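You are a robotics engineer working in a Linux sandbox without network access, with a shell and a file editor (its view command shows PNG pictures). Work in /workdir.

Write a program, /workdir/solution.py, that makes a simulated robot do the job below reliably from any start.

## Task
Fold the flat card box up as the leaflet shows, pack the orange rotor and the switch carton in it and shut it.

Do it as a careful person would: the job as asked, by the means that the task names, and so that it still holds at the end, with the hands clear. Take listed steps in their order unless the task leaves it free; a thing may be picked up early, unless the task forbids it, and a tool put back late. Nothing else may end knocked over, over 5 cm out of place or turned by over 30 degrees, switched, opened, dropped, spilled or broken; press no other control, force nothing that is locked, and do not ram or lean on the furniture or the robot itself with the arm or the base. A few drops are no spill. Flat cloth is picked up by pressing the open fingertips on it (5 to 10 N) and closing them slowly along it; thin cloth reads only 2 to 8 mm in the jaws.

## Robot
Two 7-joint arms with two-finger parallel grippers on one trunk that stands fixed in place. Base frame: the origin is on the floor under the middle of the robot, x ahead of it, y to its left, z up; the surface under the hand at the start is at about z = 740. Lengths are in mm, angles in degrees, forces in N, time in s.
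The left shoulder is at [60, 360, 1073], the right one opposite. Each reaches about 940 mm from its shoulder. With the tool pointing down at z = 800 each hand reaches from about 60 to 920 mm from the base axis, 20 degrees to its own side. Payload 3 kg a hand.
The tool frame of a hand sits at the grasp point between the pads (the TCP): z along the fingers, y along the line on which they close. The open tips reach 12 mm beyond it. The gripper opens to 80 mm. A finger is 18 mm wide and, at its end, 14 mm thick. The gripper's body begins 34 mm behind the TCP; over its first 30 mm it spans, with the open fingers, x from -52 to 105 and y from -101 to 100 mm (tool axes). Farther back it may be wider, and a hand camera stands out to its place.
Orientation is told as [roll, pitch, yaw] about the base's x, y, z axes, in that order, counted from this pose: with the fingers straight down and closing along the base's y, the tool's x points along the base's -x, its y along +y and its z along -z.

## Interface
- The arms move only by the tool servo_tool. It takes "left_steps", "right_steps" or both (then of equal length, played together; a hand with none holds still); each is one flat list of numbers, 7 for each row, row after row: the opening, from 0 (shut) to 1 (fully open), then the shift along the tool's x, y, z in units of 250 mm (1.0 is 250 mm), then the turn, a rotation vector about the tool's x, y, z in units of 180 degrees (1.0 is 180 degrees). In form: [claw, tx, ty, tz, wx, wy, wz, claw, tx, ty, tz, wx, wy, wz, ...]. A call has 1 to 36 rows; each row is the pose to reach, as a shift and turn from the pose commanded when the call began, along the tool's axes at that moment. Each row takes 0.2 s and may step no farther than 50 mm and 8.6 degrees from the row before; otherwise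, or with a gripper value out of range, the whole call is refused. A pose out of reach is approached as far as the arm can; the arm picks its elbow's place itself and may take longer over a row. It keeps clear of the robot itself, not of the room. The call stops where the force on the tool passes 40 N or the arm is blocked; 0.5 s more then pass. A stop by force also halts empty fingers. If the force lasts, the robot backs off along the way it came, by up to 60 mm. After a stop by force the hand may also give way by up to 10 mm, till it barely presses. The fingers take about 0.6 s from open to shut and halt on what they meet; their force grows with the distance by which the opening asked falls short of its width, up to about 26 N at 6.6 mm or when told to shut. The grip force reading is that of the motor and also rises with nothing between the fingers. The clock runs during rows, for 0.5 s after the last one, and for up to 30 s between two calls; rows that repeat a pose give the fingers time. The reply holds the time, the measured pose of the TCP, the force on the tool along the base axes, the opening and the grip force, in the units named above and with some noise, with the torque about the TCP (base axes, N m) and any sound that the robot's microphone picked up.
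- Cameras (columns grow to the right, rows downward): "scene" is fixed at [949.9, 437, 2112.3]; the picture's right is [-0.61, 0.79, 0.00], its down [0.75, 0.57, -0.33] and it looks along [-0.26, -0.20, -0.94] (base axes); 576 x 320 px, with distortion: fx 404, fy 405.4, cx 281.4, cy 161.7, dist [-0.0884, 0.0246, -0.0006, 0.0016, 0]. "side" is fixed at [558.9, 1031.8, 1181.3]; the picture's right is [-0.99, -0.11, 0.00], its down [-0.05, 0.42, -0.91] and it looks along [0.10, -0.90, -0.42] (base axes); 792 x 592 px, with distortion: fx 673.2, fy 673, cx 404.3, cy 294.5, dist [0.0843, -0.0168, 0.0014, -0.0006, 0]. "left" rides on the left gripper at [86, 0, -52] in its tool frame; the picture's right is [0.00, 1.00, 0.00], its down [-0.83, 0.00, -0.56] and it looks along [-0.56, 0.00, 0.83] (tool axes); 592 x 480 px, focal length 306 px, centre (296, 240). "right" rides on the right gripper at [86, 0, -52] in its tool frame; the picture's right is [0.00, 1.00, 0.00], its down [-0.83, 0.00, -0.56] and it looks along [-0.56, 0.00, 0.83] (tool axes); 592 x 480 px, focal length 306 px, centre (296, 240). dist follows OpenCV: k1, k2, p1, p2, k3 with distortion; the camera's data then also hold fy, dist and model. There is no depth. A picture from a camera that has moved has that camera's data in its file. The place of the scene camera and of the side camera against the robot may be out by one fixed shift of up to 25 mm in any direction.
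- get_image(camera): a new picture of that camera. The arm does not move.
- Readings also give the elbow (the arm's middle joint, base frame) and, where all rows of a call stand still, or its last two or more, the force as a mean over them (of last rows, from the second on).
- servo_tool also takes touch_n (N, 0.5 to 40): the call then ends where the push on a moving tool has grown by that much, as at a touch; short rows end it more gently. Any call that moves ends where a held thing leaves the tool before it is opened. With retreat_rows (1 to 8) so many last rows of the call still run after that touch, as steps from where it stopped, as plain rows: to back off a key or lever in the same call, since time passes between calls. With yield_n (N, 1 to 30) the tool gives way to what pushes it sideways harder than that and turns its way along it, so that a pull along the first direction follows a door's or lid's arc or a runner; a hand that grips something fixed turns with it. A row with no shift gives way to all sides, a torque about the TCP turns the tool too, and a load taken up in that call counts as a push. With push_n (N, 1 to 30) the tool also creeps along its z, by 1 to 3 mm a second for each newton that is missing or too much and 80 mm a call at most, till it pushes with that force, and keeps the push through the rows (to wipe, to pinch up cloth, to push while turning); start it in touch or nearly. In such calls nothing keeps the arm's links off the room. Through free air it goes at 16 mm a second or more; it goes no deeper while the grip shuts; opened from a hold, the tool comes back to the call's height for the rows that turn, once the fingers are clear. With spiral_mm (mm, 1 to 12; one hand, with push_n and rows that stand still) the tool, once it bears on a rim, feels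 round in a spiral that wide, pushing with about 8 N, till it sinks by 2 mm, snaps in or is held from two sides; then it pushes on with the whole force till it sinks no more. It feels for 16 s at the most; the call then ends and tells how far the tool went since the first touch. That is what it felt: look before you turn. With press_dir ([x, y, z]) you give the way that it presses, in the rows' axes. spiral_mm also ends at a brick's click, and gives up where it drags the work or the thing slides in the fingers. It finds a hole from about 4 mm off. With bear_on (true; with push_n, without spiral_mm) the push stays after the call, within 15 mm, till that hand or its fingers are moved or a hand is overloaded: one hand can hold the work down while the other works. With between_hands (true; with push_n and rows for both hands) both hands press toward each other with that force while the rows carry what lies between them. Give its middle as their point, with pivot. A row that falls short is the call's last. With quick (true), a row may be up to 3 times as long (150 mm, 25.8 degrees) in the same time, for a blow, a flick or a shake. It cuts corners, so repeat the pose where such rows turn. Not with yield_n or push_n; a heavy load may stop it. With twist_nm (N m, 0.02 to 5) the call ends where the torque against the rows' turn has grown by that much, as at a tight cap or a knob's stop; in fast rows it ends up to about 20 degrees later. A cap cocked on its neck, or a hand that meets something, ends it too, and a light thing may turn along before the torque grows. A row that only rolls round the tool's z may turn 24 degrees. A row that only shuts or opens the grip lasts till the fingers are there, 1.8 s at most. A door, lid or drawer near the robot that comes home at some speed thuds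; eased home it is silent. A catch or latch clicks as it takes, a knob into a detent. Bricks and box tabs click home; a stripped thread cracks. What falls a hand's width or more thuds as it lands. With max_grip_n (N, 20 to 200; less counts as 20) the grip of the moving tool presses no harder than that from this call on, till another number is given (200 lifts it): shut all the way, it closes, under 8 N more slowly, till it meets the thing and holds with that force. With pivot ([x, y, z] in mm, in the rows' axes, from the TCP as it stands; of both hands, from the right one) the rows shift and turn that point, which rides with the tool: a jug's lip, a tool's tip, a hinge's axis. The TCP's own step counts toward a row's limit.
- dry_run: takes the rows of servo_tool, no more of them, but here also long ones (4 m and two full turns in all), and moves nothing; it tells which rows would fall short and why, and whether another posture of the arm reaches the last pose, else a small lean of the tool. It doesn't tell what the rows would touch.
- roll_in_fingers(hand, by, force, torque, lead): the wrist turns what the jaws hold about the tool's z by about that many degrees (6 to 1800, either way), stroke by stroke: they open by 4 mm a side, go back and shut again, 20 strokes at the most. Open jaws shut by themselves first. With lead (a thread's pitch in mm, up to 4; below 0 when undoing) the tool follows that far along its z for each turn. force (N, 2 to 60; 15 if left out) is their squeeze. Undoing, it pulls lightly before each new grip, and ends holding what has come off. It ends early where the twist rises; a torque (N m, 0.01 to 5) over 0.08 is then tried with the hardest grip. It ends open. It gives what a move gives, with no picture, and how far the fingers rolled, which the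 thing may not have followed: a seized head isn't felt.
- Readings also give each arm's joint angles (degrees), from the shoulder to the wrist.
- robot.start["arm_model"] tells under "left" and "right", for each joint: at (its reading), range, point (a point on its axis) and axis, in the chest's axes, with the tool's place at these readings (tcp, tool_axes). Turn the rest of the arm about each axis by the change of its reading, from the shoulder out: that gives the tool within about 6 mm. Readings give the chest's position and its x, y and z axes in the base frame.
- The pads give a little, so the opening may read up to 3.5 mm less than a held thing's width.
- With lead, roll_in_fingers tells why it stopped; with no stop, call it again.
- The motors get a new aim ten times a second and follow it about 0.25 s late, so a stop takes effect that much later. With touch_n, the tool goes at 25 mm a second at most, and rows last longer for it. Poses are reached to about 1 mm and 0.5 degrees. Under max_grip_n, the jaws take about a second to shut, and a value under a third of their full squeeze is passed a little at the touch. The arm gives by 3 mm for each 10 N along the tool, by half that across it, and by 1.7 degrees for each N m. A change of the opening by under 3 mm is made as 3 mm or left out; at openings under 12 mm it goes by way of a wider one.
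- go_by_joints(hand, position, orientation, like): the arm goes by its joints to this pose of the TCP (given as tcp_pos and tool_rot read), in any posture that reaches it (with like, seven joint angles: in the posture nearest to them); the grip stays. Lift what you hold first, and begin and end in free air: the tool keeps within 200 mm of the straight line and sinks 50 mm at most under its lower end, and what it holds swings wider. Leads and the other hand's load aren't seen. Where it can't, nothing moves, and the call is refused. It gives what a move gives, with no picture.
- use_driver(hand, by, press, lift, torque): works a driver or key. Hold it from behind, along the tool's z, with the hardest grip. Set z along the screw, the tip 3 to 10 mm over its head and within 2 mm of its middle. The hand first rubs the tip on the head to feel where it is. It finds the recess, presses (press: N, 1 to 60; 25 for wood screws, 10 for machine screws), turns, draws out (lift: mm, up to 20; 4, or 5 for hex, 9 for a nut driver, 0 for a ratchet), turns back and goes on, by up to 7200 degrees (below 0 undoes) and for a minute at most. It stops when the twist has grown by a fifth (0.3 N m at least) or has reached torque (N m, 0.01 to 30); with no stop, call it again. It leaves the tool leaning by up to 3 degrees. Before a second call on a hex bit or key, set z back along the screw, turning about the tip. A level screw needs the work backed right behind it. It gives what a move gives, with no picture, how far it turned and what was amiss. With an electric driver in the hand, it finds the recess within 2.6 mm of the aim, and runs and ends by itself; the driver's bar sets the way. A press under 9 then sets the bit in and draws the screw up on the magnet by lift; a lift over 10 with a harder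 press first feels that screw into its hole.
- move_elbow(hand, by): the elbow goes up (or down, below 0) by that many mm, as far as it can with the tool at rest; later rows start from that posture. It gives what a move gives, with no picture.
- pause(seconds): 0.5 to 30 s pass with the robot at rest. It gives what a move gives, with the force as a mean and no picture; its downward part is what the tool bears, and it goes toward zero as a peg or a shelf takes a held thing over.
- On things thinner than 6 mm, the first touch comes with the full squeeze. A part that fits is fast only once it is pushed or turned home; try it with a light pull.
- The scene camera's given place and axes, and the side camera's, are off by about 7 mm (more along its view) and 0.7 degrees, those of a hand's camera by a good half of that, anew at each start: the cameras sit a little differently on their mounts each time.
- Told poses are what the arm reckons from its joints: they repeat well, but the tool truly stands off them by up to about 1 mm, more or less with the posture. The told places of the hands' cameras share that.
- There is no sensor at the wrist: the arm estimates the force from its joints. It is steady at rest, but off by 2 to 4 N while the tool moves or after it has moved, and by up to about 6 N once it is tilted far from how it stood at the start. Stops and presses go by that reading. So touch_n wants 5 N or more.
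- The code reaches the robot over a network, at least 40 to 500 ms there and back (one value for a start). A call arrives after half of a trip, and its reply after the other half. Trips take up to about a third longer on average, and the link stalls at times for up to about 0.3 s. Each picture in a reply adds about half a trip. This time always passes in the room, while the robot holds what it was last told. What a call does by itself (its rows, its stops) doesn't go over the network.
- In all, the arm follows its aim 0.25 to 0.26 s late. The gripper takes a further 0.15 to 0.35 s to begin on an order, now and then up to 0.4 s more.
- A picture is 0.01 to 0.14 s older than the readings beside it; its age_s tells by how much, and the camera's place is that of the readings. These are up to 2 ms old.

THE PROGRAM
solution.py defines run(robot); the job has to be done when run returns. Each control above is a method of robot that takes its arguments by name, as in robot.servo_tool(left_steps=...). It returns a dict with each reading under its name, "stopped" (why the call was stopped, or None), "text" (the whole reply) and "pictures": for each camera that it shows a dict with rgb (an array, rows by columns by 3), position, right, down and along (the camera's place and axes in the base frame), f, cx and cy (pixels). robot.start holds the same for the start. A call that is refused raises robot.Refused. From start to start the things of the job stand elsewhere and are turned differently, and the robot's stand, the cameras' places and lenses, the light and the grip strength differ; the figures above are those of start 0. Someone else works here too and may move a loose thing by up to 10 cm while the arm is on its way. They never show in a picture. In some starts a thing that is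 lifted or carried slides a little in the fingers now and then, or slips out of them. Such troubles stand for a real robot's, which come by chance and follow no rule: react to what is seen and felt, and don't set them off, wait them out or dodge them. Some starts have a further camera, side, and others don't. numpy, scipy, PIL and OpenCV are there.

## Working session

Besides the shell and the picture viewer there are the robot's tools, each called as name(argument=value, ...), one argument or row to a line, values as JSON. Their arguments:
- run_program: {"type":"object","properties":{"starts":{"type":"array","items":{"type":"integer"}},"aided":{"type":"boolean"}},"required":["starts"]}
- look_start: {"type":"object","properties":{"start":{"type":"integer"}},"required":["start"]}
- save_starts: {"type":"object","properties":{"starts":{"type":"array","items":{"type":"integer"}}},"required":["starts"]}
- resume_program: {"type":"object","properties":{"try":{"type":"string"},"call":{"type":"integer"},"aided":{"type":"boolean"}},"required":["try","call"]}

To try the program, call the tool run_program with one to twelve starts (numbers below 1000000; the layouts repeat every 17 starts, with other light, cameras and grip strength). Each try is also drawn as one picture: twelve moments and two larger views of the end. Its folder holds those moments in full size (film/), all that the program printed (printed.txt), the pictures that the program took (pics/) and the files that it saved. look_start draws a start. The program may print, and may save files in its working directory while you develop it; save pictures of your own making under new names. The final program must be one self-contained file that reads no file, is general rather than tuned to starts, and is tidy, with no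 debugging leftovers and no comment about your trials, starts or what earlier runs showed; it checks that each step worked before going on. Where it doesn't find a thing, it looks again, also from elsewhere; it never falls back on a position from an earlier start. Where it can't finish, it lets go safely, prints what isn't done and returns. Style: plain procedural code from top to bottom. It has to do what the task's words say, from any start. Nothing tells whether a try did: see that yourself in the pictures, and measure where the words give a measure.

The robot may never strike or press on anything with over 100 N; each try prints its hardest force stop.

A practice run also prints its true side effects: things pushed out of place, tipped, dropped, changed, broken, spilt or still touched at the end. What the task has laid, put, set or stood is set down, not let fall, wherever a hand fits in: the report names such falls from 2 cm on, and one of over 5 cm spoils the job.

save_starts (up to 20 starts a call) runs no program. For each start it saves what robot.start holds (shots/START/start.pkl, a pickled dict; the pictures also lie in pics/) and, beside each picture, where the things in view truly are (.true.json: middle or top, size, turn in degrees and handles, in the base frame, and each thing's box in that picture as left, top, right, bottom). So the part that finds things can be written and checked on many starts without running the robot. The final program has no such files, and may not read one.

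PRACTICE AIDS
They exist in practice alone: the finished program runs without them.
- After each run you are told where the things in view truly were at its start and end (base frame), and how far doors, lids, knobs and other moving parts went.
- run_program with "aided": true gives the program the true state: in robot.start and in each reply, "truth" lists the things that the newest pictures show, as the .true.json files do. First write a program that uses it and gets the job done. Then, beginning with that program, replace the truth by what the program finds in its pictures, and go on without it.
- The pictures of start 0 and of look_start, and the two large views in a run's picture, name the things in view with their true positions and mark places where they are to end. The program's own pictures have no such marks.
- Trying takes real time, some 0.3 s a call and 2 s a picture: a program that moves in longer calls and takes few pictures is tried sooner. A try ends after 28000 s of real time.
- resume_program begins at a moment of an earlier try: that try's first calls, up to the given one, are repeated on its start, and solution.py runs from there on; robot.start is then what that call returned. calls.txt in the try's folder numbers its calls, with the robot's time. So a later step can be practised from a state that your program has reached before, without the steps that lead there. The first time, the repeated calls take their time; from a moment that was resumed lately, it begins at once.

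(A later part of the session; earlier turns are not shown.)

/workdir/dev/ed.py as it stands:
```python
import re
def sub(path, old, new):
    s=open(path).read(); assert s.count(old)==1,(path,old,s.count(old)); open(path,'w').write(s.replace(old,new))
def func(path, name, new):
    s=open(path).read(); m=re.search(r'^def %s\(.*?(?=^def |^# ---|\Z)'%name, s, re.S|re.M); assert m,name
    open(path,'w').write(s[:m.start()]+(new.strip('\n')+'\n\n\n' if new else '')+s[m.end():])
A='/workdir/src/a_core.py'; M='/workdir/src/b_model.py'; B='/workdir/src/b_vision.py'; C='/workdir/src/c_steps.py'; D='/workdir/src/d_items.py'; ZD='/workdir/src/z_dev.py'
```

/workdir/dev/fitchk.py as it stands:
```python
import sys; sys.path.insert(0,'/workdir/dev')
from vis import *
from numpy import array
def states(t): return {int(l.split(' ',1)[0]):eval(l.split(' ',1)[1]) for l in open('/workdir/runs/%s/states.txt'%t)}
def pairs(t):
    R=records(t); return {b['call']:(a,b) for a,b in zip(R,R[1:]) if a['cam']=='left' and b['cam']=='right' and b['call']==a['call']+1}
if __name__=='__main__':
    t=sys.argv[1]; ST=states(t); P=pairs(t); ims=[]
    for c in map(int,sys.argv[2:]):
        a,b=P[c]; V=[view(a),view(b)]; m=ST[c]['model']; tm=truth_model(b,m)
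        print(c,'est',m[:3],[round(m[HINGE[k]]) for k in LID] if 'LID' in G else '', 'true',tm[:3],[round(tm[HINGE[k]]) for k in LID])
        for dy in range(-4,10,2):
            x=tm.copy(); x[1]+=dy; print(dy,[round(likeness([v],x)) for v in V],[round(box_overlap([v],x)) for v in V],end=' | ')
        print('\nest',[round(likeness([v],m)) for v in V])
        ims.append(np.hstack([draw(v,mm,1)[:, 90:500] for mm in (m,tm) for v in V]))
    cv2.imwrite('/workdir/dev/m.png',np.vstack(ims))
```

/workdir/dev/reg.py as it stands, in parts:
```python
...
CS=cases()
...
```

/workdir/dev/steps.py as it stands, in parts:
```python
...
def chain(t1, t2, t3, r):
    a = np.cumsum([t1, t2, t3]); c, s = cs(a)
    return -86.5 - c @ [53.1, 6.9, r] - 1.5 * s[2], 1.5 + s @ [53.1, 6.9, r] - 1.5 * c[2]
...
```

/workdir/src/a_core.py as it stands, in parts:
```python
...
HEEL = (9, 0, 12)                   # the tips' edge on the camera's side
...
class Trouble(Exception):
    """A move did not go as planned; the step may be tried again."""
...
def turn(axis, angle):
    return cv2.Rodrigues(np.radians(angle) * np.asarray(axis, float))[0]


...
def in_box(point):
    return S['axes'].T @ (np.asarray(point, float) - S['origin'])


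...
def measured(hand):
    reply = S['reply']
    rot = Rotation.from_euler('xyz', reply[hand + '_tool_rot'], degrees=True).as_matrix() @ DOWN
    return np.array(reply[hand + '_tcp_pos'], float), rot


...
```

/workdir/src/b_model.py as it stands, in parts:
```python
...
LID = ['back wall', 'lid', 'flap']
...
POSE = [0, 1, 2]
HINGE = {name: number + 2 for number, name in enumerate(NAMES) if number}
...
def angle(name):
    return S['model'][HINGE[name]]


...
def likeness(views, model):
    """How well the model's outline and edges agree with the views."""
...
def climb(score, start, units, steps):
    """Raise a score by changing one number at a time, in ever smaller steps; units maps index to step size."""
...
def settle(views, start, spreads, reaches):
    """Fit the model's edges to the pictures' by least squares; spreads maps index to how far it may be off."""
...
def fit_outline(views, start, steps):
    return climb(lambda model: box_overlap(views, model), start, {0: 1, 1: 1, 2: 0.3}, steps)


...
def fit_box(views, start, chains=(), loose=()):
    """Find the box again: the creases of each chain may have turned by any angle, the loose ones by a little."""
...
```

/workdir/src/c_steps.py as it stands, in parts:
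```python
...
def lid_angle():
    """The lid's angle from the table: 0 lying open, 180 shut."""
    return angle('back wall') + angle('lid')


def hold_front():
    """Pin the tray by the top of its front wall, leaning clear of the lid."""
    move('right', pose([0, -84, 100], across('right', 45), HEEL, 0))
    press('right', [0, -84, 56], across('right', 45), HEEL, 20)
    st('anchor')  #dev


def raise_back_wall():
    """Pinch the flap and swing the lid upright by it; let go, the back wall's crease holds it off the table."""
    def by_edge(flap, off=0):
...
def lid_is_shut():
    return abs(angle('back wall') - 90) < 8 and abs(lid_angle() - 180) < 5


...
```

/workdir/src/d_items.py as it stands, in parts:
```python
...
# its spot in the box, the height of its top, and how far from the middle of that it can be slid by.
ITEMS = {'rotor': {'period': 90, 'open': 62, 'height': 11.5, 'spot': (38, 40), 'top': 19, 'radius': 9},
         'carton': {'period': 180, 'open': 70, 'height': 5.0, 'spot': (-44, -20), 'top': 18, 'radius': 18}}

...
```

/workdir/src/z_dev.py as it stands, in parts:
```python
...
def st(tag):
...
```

```bash
cd /workdir; cat > dev/variants.py <<'E'
def multi(views,start,chains,loose,shifts=(-12,-6,0,6),pre=False):
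    m=fit_box(views,start,chains,[*loose,*LID] if pre else loose); C=[]
    free=[HINGE[n] for n in (*itertools.chain(*chains),*loose,*LID)]
    for s in shifts:
        x=m.copy(); x[:2]+=s*(turn(Z,x[2])@V)[:2]
        x=climb(lambda q:likeness(views,q),x,dict.fromkeys(free,2),(2,1,.5))
        C.append(settle(views,x,{0:5,1:5,2:2,**dict.fromkeys(free,3)},(3,3,3,3)))
    return max(C,key=lambda q:likeness(views,q))
V=G['V']
VAR={'a':multi,'b':lambda *a:multi(*a,shifts=(-6,-3,0,3,6),pre=True),'c':lambda *a:multi(*a,shifts=(-6,0,6),pre=True)}
E
time python3 dev/reg.py
```

```text
33 cases
a rms [0.45, 1.43, 0.26, 2.29, 2.47, 19.86, 1.44] max [ 1.2  5.4  0.5  7.7  9.  61.5  2.4] bad [('078', 415, 'shuttlid', np.float64(5.4)), ('079', 515, 'shuttlid', np.float64(4.8))]
b rms [0.46, 1.47, 0.26, 2.29, 2.49, 19.9, 1.61] max [ 1.2  6.   0.5  7.5  8.3 61.5  2.5] bad [('078', 415, 'shuttlid', np.float64(6.0)), ('079', 515, 'shuttlid', np.float64(4.8))]
c rms [0.45, 1.44, 0.26, 2.31, 2.53, 20.12, 1.37] max [ 1.2  5.4  0.5  7.7  9.  61.5  2.2] bad [('078', 415, 'shuttlid', np.float64(5.4)), ('079', 515, 'shuttlid', np.float64(4.8))]
real	1m9.076s
user	2m13.988s
sys	0m0.339s
```

```bash
cd /workdir; python3 - <<'E'
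exec(open('dev/ed.py').read())
func(M,'fit_box','''
def fit_box(views, start, chains=(), loose=()):
    """Find the box again: the creases of each chain may have turned by any angle, the loose ones by a little."""
    def score(model):
        return likeness(views, model)

    def polish(model):
        return settle(views, model, {0: 5, 1: 5, 2: 2, **dict.fromkeys(free, 3)}, (3, 3, 3, 3))

    free = [HINGE[name] for name in (*itertools.chain(*chains), *loose)]
    model = start.copy()
    for _ in range(2):
        for chain in chains:
            grid = {1: range(-92, 125, 4), 2: range(0, 100, 9), 3: range(0, 100, 18)}[len(chain)]
            trials = [model] + [model.copy() for _ in range(len(grid) ** len(chain))]
            for trial, angles in zip(trials[1:], itertools.product(grid, repeat=len(chain))):
                trial[[HINGE[name] for name in chain]] = angles
            model = max(trials, key=score)
        before = model
        model = fit_outline(views, model, (32, 16, 8, 4, 2))
        model = climb(score, model, {0: 1, 1: 1, 2: 0.3, **dict.fromkeys(free, 2)}, (4, 2, 1))
        if np.linalg.norm((model - before)[POSE] * (1, 1, 3)) < 3:
            break
    model = polish(model)
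    if model[HINGE['back wall']] < 10:
        return model
    # A raised lid's angle is easily traded against the box's place, so try places on either side.
    free += [HINGE[name] for name in LID]
    slide = np.r_[turn(Z, model[2])[:2, 1], np.zeros(len(model) - 2)]
    return max((polish(climb(score, model + by * slide, dict.fromkeys(free, 2), (2, 1, 0.5))) for by in (-12, -6, 0, 6)), key=score)
''')
E
cat > dev/variants.py <<'E'
VAR={'new':fit_box}
E
cat >> dev/reg.py <<'E'
    for k,c in enumerate(CS):
        if c[2][1]['stage'].startswith('shutt'): print(c[0],c[1],'true bw %.0f sum %.1f'%(c[4][HINGE['back wall']],c[4][HINGE['back wall']]+c[4][HINGE['lid']]),'err y %.1f bw %.1f sum %.1f'%(R[k,0,1],R[k,0,3],R[k,0,3]+R[k,0,4]))
E
python3 dev/reg.py
```

```text
33 cases
new rms [0.45, 1.43, 0.26, 2.29, 2.47, 19.86, 1.38] max [ 1.2  5.4  0.5  7.7  9.  61.5  2.3] bad [('078', 415, 'shuttlid', np.float64(5.4)), ('079', 515, 'shuttlid', np.float64(4.8))]
075_start59 398 true bw 52 sum 104.9 err y 1.1 bw -0.3 sum -0.7
075_start59 412 true bw 52 sum 105.1 err y -0.6 bw -1.6 sum -1.7
077_start59 426 true bw 51 sum 98.5 err y -1.0 bw -5.5 sum -1.0
077_start59 441 true bw 51 sum 98.7 err y -0.4 bw -1.7 sum -1.2
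078_start44 415 true bw 88 sum 179.3 err y 5.4 bw 7.7 sum -1.4
079_start43 515 true bw 88 sum 179.6 err y 4.8 bw 6.0 sum -1.1
093_start62 428 true bw 87 sum 175.5 err y -0.8 bw 0.3 sum -0.6
093_start62 438 true bw 87 sum 175.4 err y -0.9 bw 0.4 sum -0.5
097_start62 460 true bw 14 sum 30.6 err y -0.7 bw 1.6 sum -0.6
098_start62 423 true bw 88 sum 179.5 err y -0.6 bw 0.9 sum -1.7
104_start68 537 true bw 88 sum 179.1 err y -0.3 bw -5.0 sum -3.3
```

```bash
cd /workdir; python3 - <<'E'
exec(open('dev/ed.py').read())
sub(C,"""    st('anchor')  #dev
""","""    st('anchor')  #dev
    position, rot = measured('right')
    if in_box(position + rot @ HEEL)[2] < 53:
        raise Trouble('the fingers have slipped off the front wall')
""")
sub(C,"abs(angle('back wall') - 90) < 8 and abs(lid_angle() - 180) < 5","abs(angle('back wall') - 90) < 12 and abs(lid_angle() - 180) < 5")
sub(D,"'spot': (38, 40)","'spot': (37, 30)")
sub(D,"'spot': (-44, -20)","'spot': (-40, -23)")
E
./mk vision
```

```text
(no output)
```

run_program(
  starts=[79,80,81,82,83,94],
)

```text
start 79: the program ran to its end; ended at 999 s after 534 calls; force stops 2, the hardest at 59 N; side effects: none; picture: runs/105_start79/film.png
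truly, at the start (base frame, mm): flat card box middle [568.0, 65.0, 741.0], turned -2.0 degrees; orange rotor middle [636.0, -211.0, 749.0], turned -89.0 degrees; flat card box inside top [568.0, 67.0, 743.0], turned -2.0 degrees; switch carton middle [497.0, -232.0, 749.0], turned -21.0 degrees; flat card box left back ear middle [454.0, 182.0, 741.0], turned to 0.0 degrees (shut 90.0, open 0.0); flat card box back wall middle [572.0, 178.0, 741.0], turned to -0.0 degrees (shut 90.0, open 0.0); flat card box left side middle [449.0, 70.0, 741.0], turned to 0.0 degrees (shut 90.0, open 0.0); flat card box left lid wing middle [469.0, 294.0, 741.0], turned to 0.0 degrees (shut 90.0, open 0.0); flat card box lid middle [576.0, 286.0, 741.0], turned to 0.0 degrees (shut 90.0, open 0.0); flat card box right back ear middle [690.0, 173.0, 741.0], turned to 0.0 degrees (shut 90.0, open 0.0); flat card box right side middle [686.0, 60.0, 741.0], turned to 0.0 degrees (shut 90.0, open 0.0); flat card box left front ear middle [445.0, -43.0, 741.0], turned to -0.0 degrees (shut 90.0, open 0.0); flat card box front wall middle [563.0, -48.0, 741.0], turned to -0.0 degrees (shut 90.0, open 0.0); flat card box right lid wing middle [684.0, 285.0, 741.0], turned to 0.0 degrees (shut 90.0, open 0.0); flat card box wall top middle [562.0, -78.0, 741.0], turned to -0.0 degrees (shut 90.0, open 0.0); flat card box lid flap middle [580.0, 389.0, 741.0], turned to 0.0 degrees (shut 90.0, open 0.0)
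truly, at the end (base frame, mm): flat card box middle [475.0, 174.0, 741.0], turned 2.0 degrees; orange rotor middle [512.0, 205.0, 752.0], turned -45.0 degrees; flat card box inside top [475.0, 176.0, 743.0], turned 2.0 degrees; switch carton middle [437.0, 145.0, 752.0], turned 91.0 degrees; flat card box wall top middle [477.0, 91.0, 795.0], turned to 88.9 degrees (shut 90.0, open 0.0); flat card box front wall middle [477.0, 88.0, 768.0], turned to 89.5 degrees (shut 90.0, open 0.0); flat card box lid flap middle [477.0, 99.0, 771.0], turned to 86.9 degrees (shut 90.0, open 0.0); flat card box inner wall middle [477.0, 95.0, 769.0], turned to 90.3 degrees (shut 90.0, open 0.0); flat card box right front ear middle [539.0, 93.0, 768.0], turned to 89.6 degrees (shut 90.0, open 0.0); flat card box left front ear middle [414.0, 89.0, 768.0], turned to 89.6 degrees (shut 90.0, open 0.0); flat card box lid middle [474.0, 181.0, 794.0], turned to 92.8 degrees (shut 90.0, open 0.0); flat card box right lid wing middle [561.0, 181.0, 773.0], turned to 90.4 degrees (shut 90.0, open 0.0); flat card box left lid wing middle [388.0, 176.0, 773.0], turned to 90.4 degrees (shut 90.0, open 0.0); flat card box right side middle [566.0, 177.0, 768.0], turned to 89.4 degrees (shut 90.0, open 0.0); flat card box left side middle [383.0, 172.0, 768.0], turned to 89.4 degrees (shut 90.0, open 0.0); flat card box back wall middle [472.0, 262.0, 768.0], turned to 87.7 degrees (shut 90.0, open 0.0)
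truly, parts that move: flat card box left back ear turns from 90 (shut) to 0 (open) degrees: 0 at the start, -2.8 to 166.1 on the way, 89.7 at the end; flat card box back wall turns from 90 (shut) to 0 (open) degrees: -0 at the start, -0.1 to 90.5 on the way, 87.7 at the end; flat card box left side turns from 90 (shut) to 0 (open) degrees: 0 at the start, 0 to 136.6 on the way, 89.4 at the end; flat card box left lid wing turns from 90 (shut) to 0 (open) degrees: 0 at the start, 0 to 170.2 on the way, 90.4 at the end; flat card box lid turns from 90 (shut) to 0 (open) degrees: 0 at the start, -1 to 92.8 on the way, 92.8 at the end; flat card box right back ear turns from 90 (shut) to 0 (open) degrees: 0 at the start, -1 to 168.7 on the way, 89.7 at the end; flat card box right side turns from 90 (shut) to 0 (open) degrees: 0 at the start, 0 to 135.1 on the way, 89.4 at the end; flat card box left front ear turns from 90 (shut) to 0 (open) degrees: -0 at the start, -2.8 to 163.7 on the way, 89.6 at the end
folding and locking the front wall: stopped in row 9 (right hand): the force on the tool passed its limit at 40 N
The box is folded, packed and shut.

start 80: the program ran to its end; ended at 918 s after 539 calls; force stops 2, the hardest at 41 N; side effects: none; picture: runs/105_start80/film.png
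truly, at the start (base frame, mm): flat card box middle [652.0, 215.0, 741.0], turned 29.0 degrees; orange rotor middle [752.0, -101.0, 749.0], turned 27.0 degrees; flat card box inside top [652.0, 217.0, 743.0], turned 29.0 degrees; switch carton middle [580.0, -40.0, 749.0], turned -43.0 degrees; flat card box back wall middle [597.0, 314.0, 741.0], turned to -0.0 degrees (shut 90.0, open 0.0); flat card box left back ear middle [494.0, 256.0, 741.0], turned to 0.0 degrees (shut 90.0, open 0.0); flat card box lid middle [544.0, 408.0, 741.0], turned to -0.0 degrees (shut 90.0, open 0.0); flat card box left lid wing middle [449.0, 359.0, 741.0], turned to 0.0 degrees (shut 90.0, open 0.0); flat card box right back ear middle [700.0, 371.0, 741.0], turned to 0.0 degrees (shut 90.0, open 0.0); flat card box left side middle [549.0, 157.0, 741.0], turned to 0.0 degrees (shut 90.0, open 0.0); flat card box right lid wing middle [636.0, 464.0, 741.0], turned to 0.0 degrees (shut 90.0, open 0.0); flat card box left front ear middle [605.0, 59.0, 741.0], turned to -0.0 degrees (shut 90.0, open 0.0); flat card box right side middle [755.0, 273.0, 741.0], turned to -0.0 degrees (shut 90.0, open 0.0); flat card box lid flap middle [493.0, 498.0, 741.0], turned to 0.0 degrees (shut 90.0, open 0.0); flat card box front wall middle [708.0, 117.0, 741.0], turned to -0.0 degrees (shut 90.0, open 0.0); flat card box inner wall middle [737.0, 65.0, 741.0], turned to -0.0 degrees (shut 90.0, open 0.0)
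truly, at the end (base frame, mm): flat card box middle [550.0, 127.0, 741.0], turned -1.0 degrees; orange rotor middle [588.0, 157.0, 752.0], turned 134.0 degrees; flat card box inside top [550.0, 129.0, 743.0], turned -1.0 degrees; switch carton middle [510.0, 101.0, 752.0], turned 89.0 degrees; flat card box wall top middle [549.0, 44.0, 795.0], turned to 87.2 degrees (shut 90.0, open 0.0); flat card box lid flap middle [549.0, 52.0, 774.0], turned to 87.9 degrees (shut 90.0, open 0.0); flat card box front wall middle [549.0, 40.0, 768.0], turned to 89.5 degrees (shut 90.0, open 0.0); flat card box inner wall middle [549.0, 48.0, 769.0], turned to 92.0 degrees (shut 90.0, open 0.0); flat card box left front ear middle [487.0, 45.0, 768.0], turned to 89.6 degrees (shut 90.0, open 0.0); flat card box right front ear middle [612.0, 43.0, 768.0], turned to 89.6 degrees (shut 90.0, open 0.0); flat card box lid middle [550.0, 134.0, 795.0], turned to 91.8 degrees (shut 90.0, open 0.0); flat card box left lid wing middle [462.0, 132.0, 775.0], turned to 87.9 degrees (shut 90.0, open 0.0); flat card box right lid wing middle [638.0, 130.0, 775.0], turned to 88.4 degrees (shut 90.0, open 0.0); flat card box left side middle [458.0, 128.0, 768.0], turned to 89.2 degrees (shut 90.0, open 0.0); flat card box right side middle [642.0, 126.0, 768.0], turned to 89.2 degrees (shut 90.0, open 0.0); flat card box back wall middle [551.0, 215.0, 768.0], turned to 87.6 degrees (shut 90.0, open 0.0)
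truly, parts that move: flat card box back wall turns from 90 (shut) to 0 (open) degrees: -0 at the start, -0.6 to 90.5 on the way, 87.6 at the end; flat card box left back ear turns from 90 (shut) to 0 (open) degrees: 0 at the start, -1.2 to 170.4 on the way, 89.5 at the end; flat card box lid turns from 90 (shut) to 0 (open) degrees: -0 at the start, -1 to 91.8 on the way, 91.8 at the end; flat card box left lid wing turns from 90 (shut) to 0 (open) degrees: 0 at the start, 0 to 165.1 on the way, 87.9 at the end; flat card box right back ear turns from 90 (shut) to 0 (open) degrees: 0 at the start, -0.8 to 169.8 on the way, 89.5 at the end; flat card box left side turns from 90 (shut) to 0 (open) degrees: 0 at the start, -0.1 to 135.2 on the way, 89.2 at the end; flat card box right lid wing turns from 90 (shut) to 0 (open) degrees: 0 at the start, 0 to 166.3 on the way, 88.4 at the end; flat card box left front ear turns from 90 (shut) to 0 (open) degrees: -0 at the start, -1.2 to 161.6 on the way, 89.6 at the end
The box is folded, packed and shut.

start 81: the program ran to its end; ended at 813 s after 480 calls; force stops 1, the hardest at 40 N; side effects: none; picture: runs/105_start81/film.png
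truly, at the start (base frame, mm): flat card box middle [587.0, 126.0, 741.0], turned 17.0 degrees; orange rotor middle [758.0, -135.0, 749.0], turned 65.0 degrees; flat card box inside top [587.0, 128.0, 743.0], turned 17.0 degrees; switch carton middle [556.0, -208.0, 749.0], turned 16.0 degrees; flat card box back wall middle [554.0, 235.0, 741.0], turned to -0.0 degrees (shut 90.0, open 0.0); flat card box left back ear middle [442.0, 200.0, 741.0], turned to 0.0 degrees (shut 90.0, open 0.0); flat card box left side middle [474.0, 92.0, 741.0], turned to 0.0 degrees (shut 90.0, open 0.0); flat card box lid middle [523.0, 338.0, 741.0], turned to 0.0 degrees (shut 90.0, open 0.0); flat card box left lid wing middle [419.0, 310.0, 741.0], turned to 0.0 degrees (shut 90.0, open 0.0); flat card box right back ear middle [668.0, 268.0, 741.0], turned to 0.0 degrees (shut 90.0, open 0.0); flat card box right side middle [700.0, 161.0, 741.0], turned to 0.0 degrees (shut 90.0, open 0.0); flat card box front wall middle [620.0, 18.0, 741.0], turned to -0.0 degrees (shut 90.0, open 0.0); flat card box left front ear middle [507.0, -16.0, 741.0], turned to -0.0 degrees (shut 90.0, open 0.0); flat card box right lid wing middle [625.0, 373.0, 741.0], turned to 0.0 degrees (shut 90.0, open 0.0); flat card box wall top middle [629.0, -11.0, 741.0], turned to -0.0 degrees (shut 90.0, open 0.0); flat card box inner wall middle [638.0, -39.0, 741.0], turned to -0.0 degrees (shut 90.0, open 0.0)
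truly, at the end (base frame, mm): flat card box middle [498.0, 159.0, 741.0], turned 2.0 degrees; orange rotor middle [535.0, 189.0, 752.0], turned 137.0 degrees; flat card box inside top [498.0, 161.0, 743.0], turned 2.0 degrees; switch carton middle [460.0, 132.0, 752.0], turned 92.0 degrees; flat card box wall top middle [502.0, 75.0, 795.0], turned to 88.5 degrees (shut 90.0, open 0.0); flat card box lid flap middle [501.0, 84.0, 773.0], turned to 87.8 degrees (shut 90.0, open 0.0); flat card box front wall middle [502.0, 72.0, 768.0], turned to 89.5 degrees (shut 90.0, open 0.0); flat card box inner wall middle [501.0, 79.0, 769.0], turned to 90.7 degrees (shut 90.0, open 0.0); flat card box left front ear middle [439.0, 73.0, 768.0], turned to 89.6 degrees (shut 90.0, open 0.0); flat card box right front ear middle [564.0, 78.0, 768.0], turned to 89.6 degrees (shut 90.0, open 0.0); flat card box lid middle [498.0, 166.0, 795.0], turned to 92.0 degrees (shut 90.0, open 0.0); flat card box left lid wing middle [411.0, 159.0, 774.0], turned to 88.9 degrees (shut 90.0, open 0.0); flat card box right lid wing middle [586.0, 166.0, 774.0], turned to 88.6 degrees (shut 90.0, open 0.0); flat card box left side middle [407.0, 155.0, 768.0], turned to 89.3 degrees (shut 90.0, open 0.0); flat card box right side middle [590.0, 162.0, 768.0], turned to 89.3 degrees (shut 90.0, open 0.0); flat card box back wall middle [495.0, 246.0, 768.0], turned to 87.9 degrees (shut 90.0, open 0.0)
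truly, parts that move: flat card box back wall turns from 90 (shut) to 0 (open) degrees: -0 at the start, -0.2 to 90.5 on the way, 87.9 at the end; flat card box left back ear turns from 90 (shut) to 0 (open) degrees: 0 at the start, -1.7 to 169.8 on the way, 89.9 at the end; flat card box left side turns from 90 (shut) to 0 (open) degrees: 0 at the start, -0.8 to 135.7 on the way, 89.3 at the end; flat card box lid turns from 90 (shut) to 0 (open) degrees: 0 at the start, -1 to 92 on the way, 92 at the end; flat card box left lid wing turns from 90 (shut) to 0 (open) degrees: 0 at the start, -0.4 to 168.4 on the way, 88.9 at the end; flat card box right back ear turns from 90 (shut) to 0 (open) degrees: 0 at the start, -0.3 to 172 on the way, 89.9 at the end; flat card box right side turns from 90 (shut) to 0 (open) degrees: 0 at the start, 0 to 134.4 on the way, 89.3 at the end; flat card box front wall turns from 90 (shut) to 0 (open) degrees: -0 at the start, -0 to 90.5 on the way, 89.5 at the end
The box is folded, packed and shut.

start 82: the program ran to its end; ended at 737 s after 431 calls; force stops 0; side effects: none; picture: runs/105_start82/film.png
truly, at the start (base frame, mm): flat card box middle [569.0, 141.0, 741.0], turned 15.0 degrees; orange rotor middle [770.0, -194.0, 749.0], turned -74.0 degrees; flat card box inside top [569.0, 143.0, 743.0], turned 15.0 degrees; switch carton middle [427.0, -231.0, 749.0], turned -97.0 degrees; flat card box right side middle [684.0, 171.0, 741.0], turned to 0.0 degrees (shut 90.0, open 0.0); leaflet middle [859.0, 189.0, 873.0], turned -95.0 degrees; flat card box right back ear middle [655.0, 280.0, 741.0], turned to 0.0 degrees (shut 90.0, open 0.0); flat card box back wall middle [541.0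, 251.0, 741.0], turned to -0.0 degrees (shut 90.0, open 0.0); flat card box right front ear middle [712.0, 63.0, 741.0], turned to -0.0 degrees (shut 90.0, open 0.0); flat card box front wall middle [598.0, 32.0, 741.0], turned to -0.0 degrees (shut 90.0, open 0.0); flat card box left side middle [455.0, 111.0, 741.0], turned to 0.0 degrees (shut 90.0, open 0.0); flat card box wall top middle [606.0, 3.0, 741.0], turned to -0.0 degrees (shut 90.0, open 0.0); flat card box left back ear middle [427.0, 220.0, 741.0], turned to 0.0 degrees (shut 90.0, open 0.0); flat card box right lid wing middle [616.0, 386.0, 741.0], turned to 0.0 degrees (shut 90.0, open 0.0); flat card box lid middle [513.0, 355.0, 741.0], turned to 0.0 degrees (shut 90.0, open 0.0); flat card box inner wall middle [613.0, -25.0, 741.0], turned to -0.0 degrees (shut 90.0, open 0.0)
truly, at the end (base frame, mm): flat card box middle [465.0, 168.0, 741.0], turned 2.0 degrees; orange rotor middle [502.0, 196.0, 752.0], turned 48.0 degrees; flat card box inside top [465.0, 169.0, 743.0], turned 2.0 degrees; switch carton middle [427.0, 140.0, 752.0], turned -88.0 degrees; flat card box wall top middle [469.0, 84.0, 795.0], turned to 89.3 degrees (shut 90.0, open 0.0); flat card box lid flap middle [468.0, 92.0, 773.0], turned to 87.7 degrees (shut 90.0, open 0.0); flat card box front wall middle [469.0, 81.0, 768.0], turned to 89.5 degrees (shut 90.0, open 0.0); flat card box inner wall middle [468.0, 88.0, 768.0], turned to 89.9 degrees (shut 90.0, open 0.0); flat card box right front ear middle [531.0, 87.0, 768.0], turned to 89.6 degrees (shut 90.0, open 0.0); flat card box left front ear middle [406.0, 82.0, 768.0], turned to 89.6 degrees (shut 90.0, open 0.0); flat card box lid middle [465.0, 175.0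, 795.0], turned to 92.1 degrees (shut 90.0, open 0.0); flat card box right lid wing middle [552.0, 175.0, 774.0], turned to 89.0 degrees (shut 90.0, open 0.0); flat card box left lid wing middle [377.0, 167.0, 774.0], turned to 88.5 degrees (shut 90.0, open 0.0); flat card box right side middle [557.0, 171.0, 768.0], turned to 89.3 degrees (shut 90.0, open 0.0); flat card box left side middle [373.0, 164.0, 768.0], turned to 89.3 degrees (shut 90.0, open 0.0); flat card box back wall middle [461.0, 255.0, 768.0], turned to 87.8 degrees (shut 90.0, open 0.0)
truly, parts that move: flat card box right side turns from 90 (shut) to 0 (open) degrees: 0 at the start, 0 to 134.5 on the way, 89.3 at the end; flat card box right back ear turns from 90 (shut) to 0 (open) degrees: 0 at the start, -0.4 to 168.1 on the way, 89.8 at the end; flat card box back wall turns from 90 (shut) to 0 (open) degrees: -0 at the start, -0.1 to 90.5 on the way, 87.8 at the end; flat card box right front ear turns from 90 (shut) to 0 (open) degrees: -0 at the start, -0.3 to 162.2 on the way, 89.6 at the end; flat card box front wall turns from 90 (shut) to 0 (open) degrees: -0 at the start, -0 to 90.5 on the way, 89.5 at the end; flat card box left side turns from 90 (shut) to 0 (open) degrees: 0 at the start, 0 to 136.1 on the way, 89.3 at the end; flat card box wall top turns from 90 (shut) to 0 (open) degrees: -0 at the start, -0.2 to 98 on the way, 89.3 at the end; flat card box left back ear turns from 90 (shut) to 0 (open) degrees: 0 at the start, -2.1 to 168.7 on the way, 89.8 at the end
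The box is folded, packed and shut.

start 83: the program ran to its end; ended at 491 s after 281 calls; force stops 2, the hardest at 40 N; side effects: none; picture: runs/105_start83/film.png
truly, at the start (base frame, mm): flat card box middle [539.0, 113.0, 741.0], turned 15.0 degrees; orange rotor middle [677.0, -138.0, 749.0], turned 134.0 degrees; flat card box inside top [538.0, 114.0, 743.0], turned 15.0 degrees; switch carton middle [479.0, -195.0, 749.0], turned 67.0 degrees; flat card box right side middle [653.0, 143.0, 741.0], turned to 0.0 degrees (shut 90.0, open 0.0); flat card box right back ear middle [624.0, 252.0, 741.0], turned to 0.0 degrees (shut 90.0, open 0.0); flat card box back wall middle [510.0, 222.0, 741.0], turned to -0.0 degrees (shut 90.0, open 0.0); leaflet middle [913.0, 249.0, 873.0], turned -100.0 degrees; flat card box right front ear middle [681.0, 34.0, 741.0], turned to -0.0 degrees (shut 90.0, open 0.0); flat card box right lid wing middle [585.0, 357.0, 741.0], turned to 0.0 degrees (shut 90.0, open 0.0); flat card box lid middle [482.0, 327.0, 741.0], turned to -0.0 degrees (shut 90.0, open 0.0); flat card box front wall middle [568.0, 3.0, 741.0], turned to -0.0 degrees (shut 90.0, open 0.0); flat card box wall top middle [575.0, -26.0, 741.0], turned to -0.0 degrees (shut 90.0, open 0.0); flat card box left side middle [424.0, 82.0, 741.0], turned to 0.0 degrees (shut 90.0, open 0.0); flat card box left back ear middle [396.0, 191.0, 741.0], turned to 0.0 degrees (shut 90.0, open 0.0); flat card box inner wall middle [583.0, -54.0, 741.0], turned to -0.0 degrees (shut 90.0, open 0.0)
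truly, at the end (base frame, mm): flat card box middle [498.0, 176.0, 741.0], turned 2.0 degrees; orange rotor middle [677.0, -138.0, 749.0], turned 134.0 degrees; flat card box inside top [498.0, 177.0, 743.0], turned 2.0 degrees; switch carton middle [479.0, -195.0, 749.0], turned 67.0 degrees; flat card box wall top middle [501.0, 92.0, 795.0], turned to 88.9 degrees (shut 90.0, open 0.0); flat card box front wall middle [501.0, 89.0, 768.0], turned to 89.5 degrees (shut 90.0, open 0.0); flat card box inner wall middle [501.0, 96.0, 769.0], turned to 90.4 degrees (shut 90.0, open 0.0); flat card box right front ear middle [564.0, 94.0, 768.0], turned to 89.6 degrees (shut 90.0, open 0.0); flat card box left front ear middle [439.0, 90.0, 768.0], turned to 89.6 degrees (shut 90.0, open 0.0); flat card box lid middle [491.0, 397.0, 741.0], turned to -0.0 degrees (shut 90.0, open 0.0); flat card box lid flap middle [488.0, 500.0, 742.0], turned to 0.0 degrees (shut 90.0, open 0.0); flat card box right lid wing middle [598.0, 404.0, 742.0], turned to 0.1 degrees (shut 90.0, open 0.0); flat card box left lid wing middle [383.0, 397.0, 742.0], turned to 0.1 degrees (shut 90.0, open 0.0); flat card box right side middle [590.0, 179.0, 768.0], turned to 89.1 degrees (shut 90.0, open 0.0); flat card box left side middle [407.0, 173.0, 768.0], turned to 89.3 degrees (shut 90.0, open 0.0); flat card box back wall middle [495.0, 289.0, 741.0], turned to -0.0 degrees (shut 90.0, open 0.0)
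truly, parts that move: flat card box right side turns from 90 (shut) to 0 (open) degrees: 0 at the start, 0 to 134.8 on the way, 89.1 at the end; flat card box right back ear turns from 90 (shut) to 0 (open) degrees: 0 at the start, -0.7 to 169.8 on the way, 91.7 at the end; flat card box back wall turns from 90 (shut) to 0 (open) degrees: -0 at the start, -0.1 to -0 on the way, -0 at the end; flat card box right front ear turns from 90 (shut) to 0 (open) degrees: -0 at the start, -0.7 to 163.8 on the way, 89.6 at the end; flat card box right lid wing turns from 90 (shut) to 0 (open) degrees: 0 at the start, 0 to 0.1 on the way, 0.1 at the end; flat card box lid turns from 90 (shut) to 0 (open) degrees: -0 at the start, -0 to 0.1 on the way, -0 at the end; flat card box front wall turns from 90 (shut) to 0 (open) degrees: -0 at the start, -0 to 90.5 on the way, 89.5 at the end; flat card box wall top turns from 90 (shut) to 0 (open) degrees: -0 at the start, -0.2 to 97.8 on the way, 88.9 at the end
creasing the front wall: stopped in row 4 (left hand): the force on the tool passed its limit at 40 N
Not done: creasing the front wall, and all that follows it.

start 94: the program ran to its end; ended at 836 s after 477 calls; force stops 0; side effects: none; picture: runs/105_start94/film.png
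truly, at the start (base frame, mm): flat card box middle [655.0, -17.0, 741.0], turned -7.0 degrees; orange rotor middle [915.0, -151.0, 749.0], turned -81.0 degrees; flat card box inside top [655.0, -15.0, 743.0], turned -7.0 degrees; switch carton middle [570.0, -297.0, 749.0], turned 144.0 degrees; flat card box left lid wing middle [574.0, 219.0, 741.0], turned to 0.0 degrees (shut 90.0, open 0.0); flat card box left back ear middle [550.0, 109.0, 741.0], turned to 0.0 degrees (shut 90.0, open 0.0); flat card box lid middle [680.0, 203.0, 741.0], turned to 0.0 degrees (shut 90.0, open 0.0); flat card box back wall middle [668.0, 96.0, 741.0], turned to -0.0 degrees (shut 90.0, open 0.0); flat card box left side middle [537.0, -3.0, 741.0], turned to 0.0 degrees (shut 90.0, open 0.0); flat card box lid flap middle [692.0, 306.0, 741.0], turned to 0.0 degrees (shut 90.0, open 0.0); flat card box inner wall middle [635.0, -188.0, 741.0], turned to -0.0 degrees (shut 90.0, open 0.0); flat card box wall top middle [639.0, -159.0, 741.0], turned to -0.0 degrees (shut 90.0, open 0.0); flat card box right lid wing middle [787.0, 194.0, 741.0], turned to 0.0 degrees (shut 90.0, open 0.0); flat card box right back ear middle [785.0, 82.0, 741.0], turned to 0.0 degrees (shut 90.0, open 0.0); flat card box front wall middle [642.0, -129.0, 741.0], turned to -0.0 degrees (shut 90.0, open 0.0); flat card box left front ear middle [525.0, -115.0, 741.0], turned to -0.0 degrees (shut 90.0, open 0.0)
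truly, at the end (base frame, mm): flat card box middle [600.0, 82.0, 741.0], turned -1.0 degrees; orange rotor middle [637.0, 113.0, 752.0], turned -50.0 degrees; flat card box inside top [600.0, 84.0, 743.0], turned -1.0 degrees; switch carton middle [559.0, 56.0, 752.0], turned -91.0 degrees; flat card box wall top middle [599.0, -1.0, 795.0], turned to 89.0 degrees (shut 90.0, open 0.0); flat card box lid flap middle [599.0, 7.0, 772.0], turned to 87.7 degrees (shut 90.0, open 0.0); flat card box front wall middle [599.0, -5.0, 768.0], turned to 89.5 degrees (shut 90.0, open 0.0); flat card box inner wall middle [599.0, 2.0, 769.0], turned to 90.2 degrees (shut 90.0, open 0.0); flat card box left front ear middle [536.0, -1.0, 768.0], turned to 89.6 degrees (shut 90.0, open 0.0); flat card box right front ear middle [661.0, -2.0, 768.0], turned to 89.6 degrees (shut 90.0, open 0.0); flat card box lid middle [600.0, 89.0, 794.0], turned to 92.1 degrees (shut 90.0, open 0.0); flat card box left lid wing middle [512.0, 86.0, 773.0], turned to 89.0 degrees (shut 90.0, open 0.0); flat card box right lid wing middle [687.0, 85.0, 773.0], turned to 89.1 degrees (shut 90.0, open 0.0); flat card box left side middle [508.0, 83.0, 768.0], turned to 89.3 degrees (shut 90.0, open 0.0); flat card box right side middle [691.0, 81.0, 768.0], turned to 89.3 degrees (shut 90.0, open 0.0); flat card box back wall middle [600.0, 170.0, 768.0], turned to 88.2 degrees (shut 90.0, open 0.0)
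truly, parts that move: flat card box left lid wing turns from 90 (shut) to 0 (open) degrees: 0 at the start, 0 to 168.5 on the way, 89 at the end; flat card box left back ear turns from 90 (shut) to 0 (open) degrees: 0 at the start, -1.6 to 172 on the way, 90.3 at the end; flat card box lid turns from 90 (shut) to 0 (open) degrees: 0 at the start, -1 to 92.1 on the way, 92.1 at the end; flat card box back wall turns from 90 (shut) to 0 (open) degrees: -0 at the start, -0.2 to 90.5 on the way, 88.2 at the end; flat card box left side turns from 90 (shut) to 0 (open) degrees: 0 at the start, -0.1 to 135.6 on the way, 89.3 at the end; flat card box lid flap turns from 90 (shut) to 0 (open) degrees: 0 at the start, 0 to 110.9 on the way, 87.7 at the end; flat card box inner wall turns from 90 (shut) to 0 (open) degrees: -0 at the start, -0 to 107.3 on the way, 90.2 at the end; flat card box wall top turns from 90 (shut) to 0 (open) degrees: -0 at the start, -0.2 to 97.4 on the way, 89 at the end
The box is folded, packed and shut.
```

```bash
cd /workdir; dev/S; for d in runs/105_*; do grep -h "^liftiflap\|^raisi\|wing\|^foldiflap\|^packi\|^inside" $d/log.txt | sed -E 's/ #[0-9]+ t=[0-9]+ box//; s/^([a-z]{7})[a-z]*/\1/' | tr '\n' '|' | cut -c1-420; echo; done
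```

```text
# 105_start79 box 568 62 -2.4 rotor 640 -209 46 carton 502 -230 159 edge 354
JOLT stopped in row 11 (left hand): the force on the tool passed its limit at 59 N (t
turniupfrontstrip #178 box 473 174 1.3 wt=-7 iw=9 
turniupfrontstrip #197 box 473 177 1.1 wt=-1 iw=17 
JOLT stopped in row 5 (right hand): the held thing left the tool; the commanded pose 
TROUBLE folding and locking the front wall stopped in row 9 (right hand): the force on the tool passed its limit at 40 N
creasfrontwall #262 box 473 178 1.3 
creasfrontwall #275 box 474 177 1.4 iw=103 
creasfrontwall #287 box 474 178 1.3 fw=49 wt=20 iw=89 
shuttlid #534 box 475 181 2.1 bw=95 lid=85 flap=65 
# 105_start80 box 656 216 30.6 rotor 754 -94 73 carton 580 -38 137 edge 456
JOLT stopped in row 13 (left hand): the force on the tool passed its limit at 40 N (t
JOLT stopped in row 11 (left hand): the force on the tool passed its limit at 41 N (t
turniupfrontstrip #225 box 553 154 2.4 wt=-6 iw=11 
turniupfrontstrip #245 box 553 155 2.4 wt=18 iw=-1 
JOLT stopped in row 2 (right hand): the held thing left the tool; the commanded pose 
shuttlid #539 box 549 126 -0.8 bw=90 lid=89 flap=126 
# 105_start81 box 586 130 17.4 rotor 758 -133 109 carton 555 -207 15 edge 400
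JOLT stopped in row 9 (left hand): the force on the tool passed its limit at 40 N (th
turniupfrontstrip #185 box 495 161 2.6 fw=-5 iw=15 
turniupfrontstrip #206 box 496 162 2.5 fw=-0 wt=20 iw=2 
shuttlid #480 box 498 158 2.3 bw=89 lid=91 flap=68 
# 105_start82 box 570 148 15.0 rotor 780 -195 152 carton 431 -233 83 edge 352
shuttlid #431 box 464 167 2.8 bw=88 lid=91 flap=122 
# 105_start83 box 536 110 15.0 rotor 679 -140 90 carton 477 -196 68 edge 376
JOLT stopped in row 12 (left hand): the force on the tool passed its limit at 40 N (t
turniupfrontstrip #171 box 496 172 2.1 
turniupfrontstrip #191 box 496 174 2.1 wt=19 
TROUBLE creasing the front wall stopped in row 4 (left hand): the force on the tool passed its limit at 40 N
creasfrontwall #267 box 498 176 2.2 
creasfrontwall #279 box 498 176 2.2 
GIVEUP creasing the front wall
# 105_start94 box 660 -22 -6.6 rotor 920 -153 146 carton 575 -298 143 edge 508
drawirotorneare #395 box 600 85 -0.3 rotor 860 -163 146 carton 569 -303 149
drawirotorneare #407 box 600 85 -0.3 rotor 808 -176 145 carton 569 -303 149
shuttlid #477 box 598 82 -0.7 bw=89 lid=90 flap=123 
liftifl 476 180 1.6 NF=90 wt=90 iw=90 flap=32 |raisiba 476 181 1.5 bw=30 |foldifa 476 180 2.0 Fw=91 |foldine 475 178 1.4 Nw=89 |foldifl 475 180 1.5 bw=26 flap=59 |packiro 476 178 1.5 |inside rotor 39 33 90 [0. 0.]|packica 475 178 1.5 |inside carton -39 -23 92 [0. 0.]|

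liftifl 549 134 -0.3 flap=34 |raisiba 549 133 -0.4 bw=29 |foldifa 551 132 0.4 bw=25 Fw=87 |foldine 550 131 -0.6 Nw=87 |foldifl 550 133 -0.7 flap=60 |packiro 549 131 -0.8 |inside rotor 37 33 88 [0. 0.]|packica 549 131 -0.8 |inside carton -42 -23 90 [0. 0.]|

liftifl 497 164 2.4 FF=90 wt=90 iw=90 flap=33 |raisiba 497 164 2.2 bw=31 flap=37 |foldifa 498 165 3.0 Fw=87 |foldine 497 163 2.3 bw=26 Nw=87 |foldifl 497 162 2.4 flap=60 |packiro 497 162 2.3 |inside rotor 37 32 92 [0. 0.]|packica 498 162 2.4 |inside carton -42 -21 92 [0. 0.]|

liftifl 465 172 2.3 NF=90 FF=90 wt=90 iw=90 flap=33 |raisiba 465 171 2.3 bw=29 flap=37 |foldifa 466 172 3.1 Fw=89 |foldine 465 170 2.4 Nw=86 |foldifl 465 170 2.4 flap=57 |packiro 465 169 2.4 |inside rotor 38 30 92 [0. 0.]|packica 465 171 2.4 |inside carton -39 -24 92 [0. 0.]|


liftifl 600 86 -0.1 flap=34 |raisiba 600 87 -0.3 bw=31 lid=-4 flap=41 |foldifa 601 86 0.3 bw=27 flap=35 Fw=88 |foldine 601 85 -0.2 Nw=88 |foldifl 600 86 -0.3 flap=60 |packiro 600 85 -0.3 |inside rotor 38 35 85 [0. 0.]|packica 598 86 -0.7 |inside carton -42 -24 90 [0. 0.]|
```

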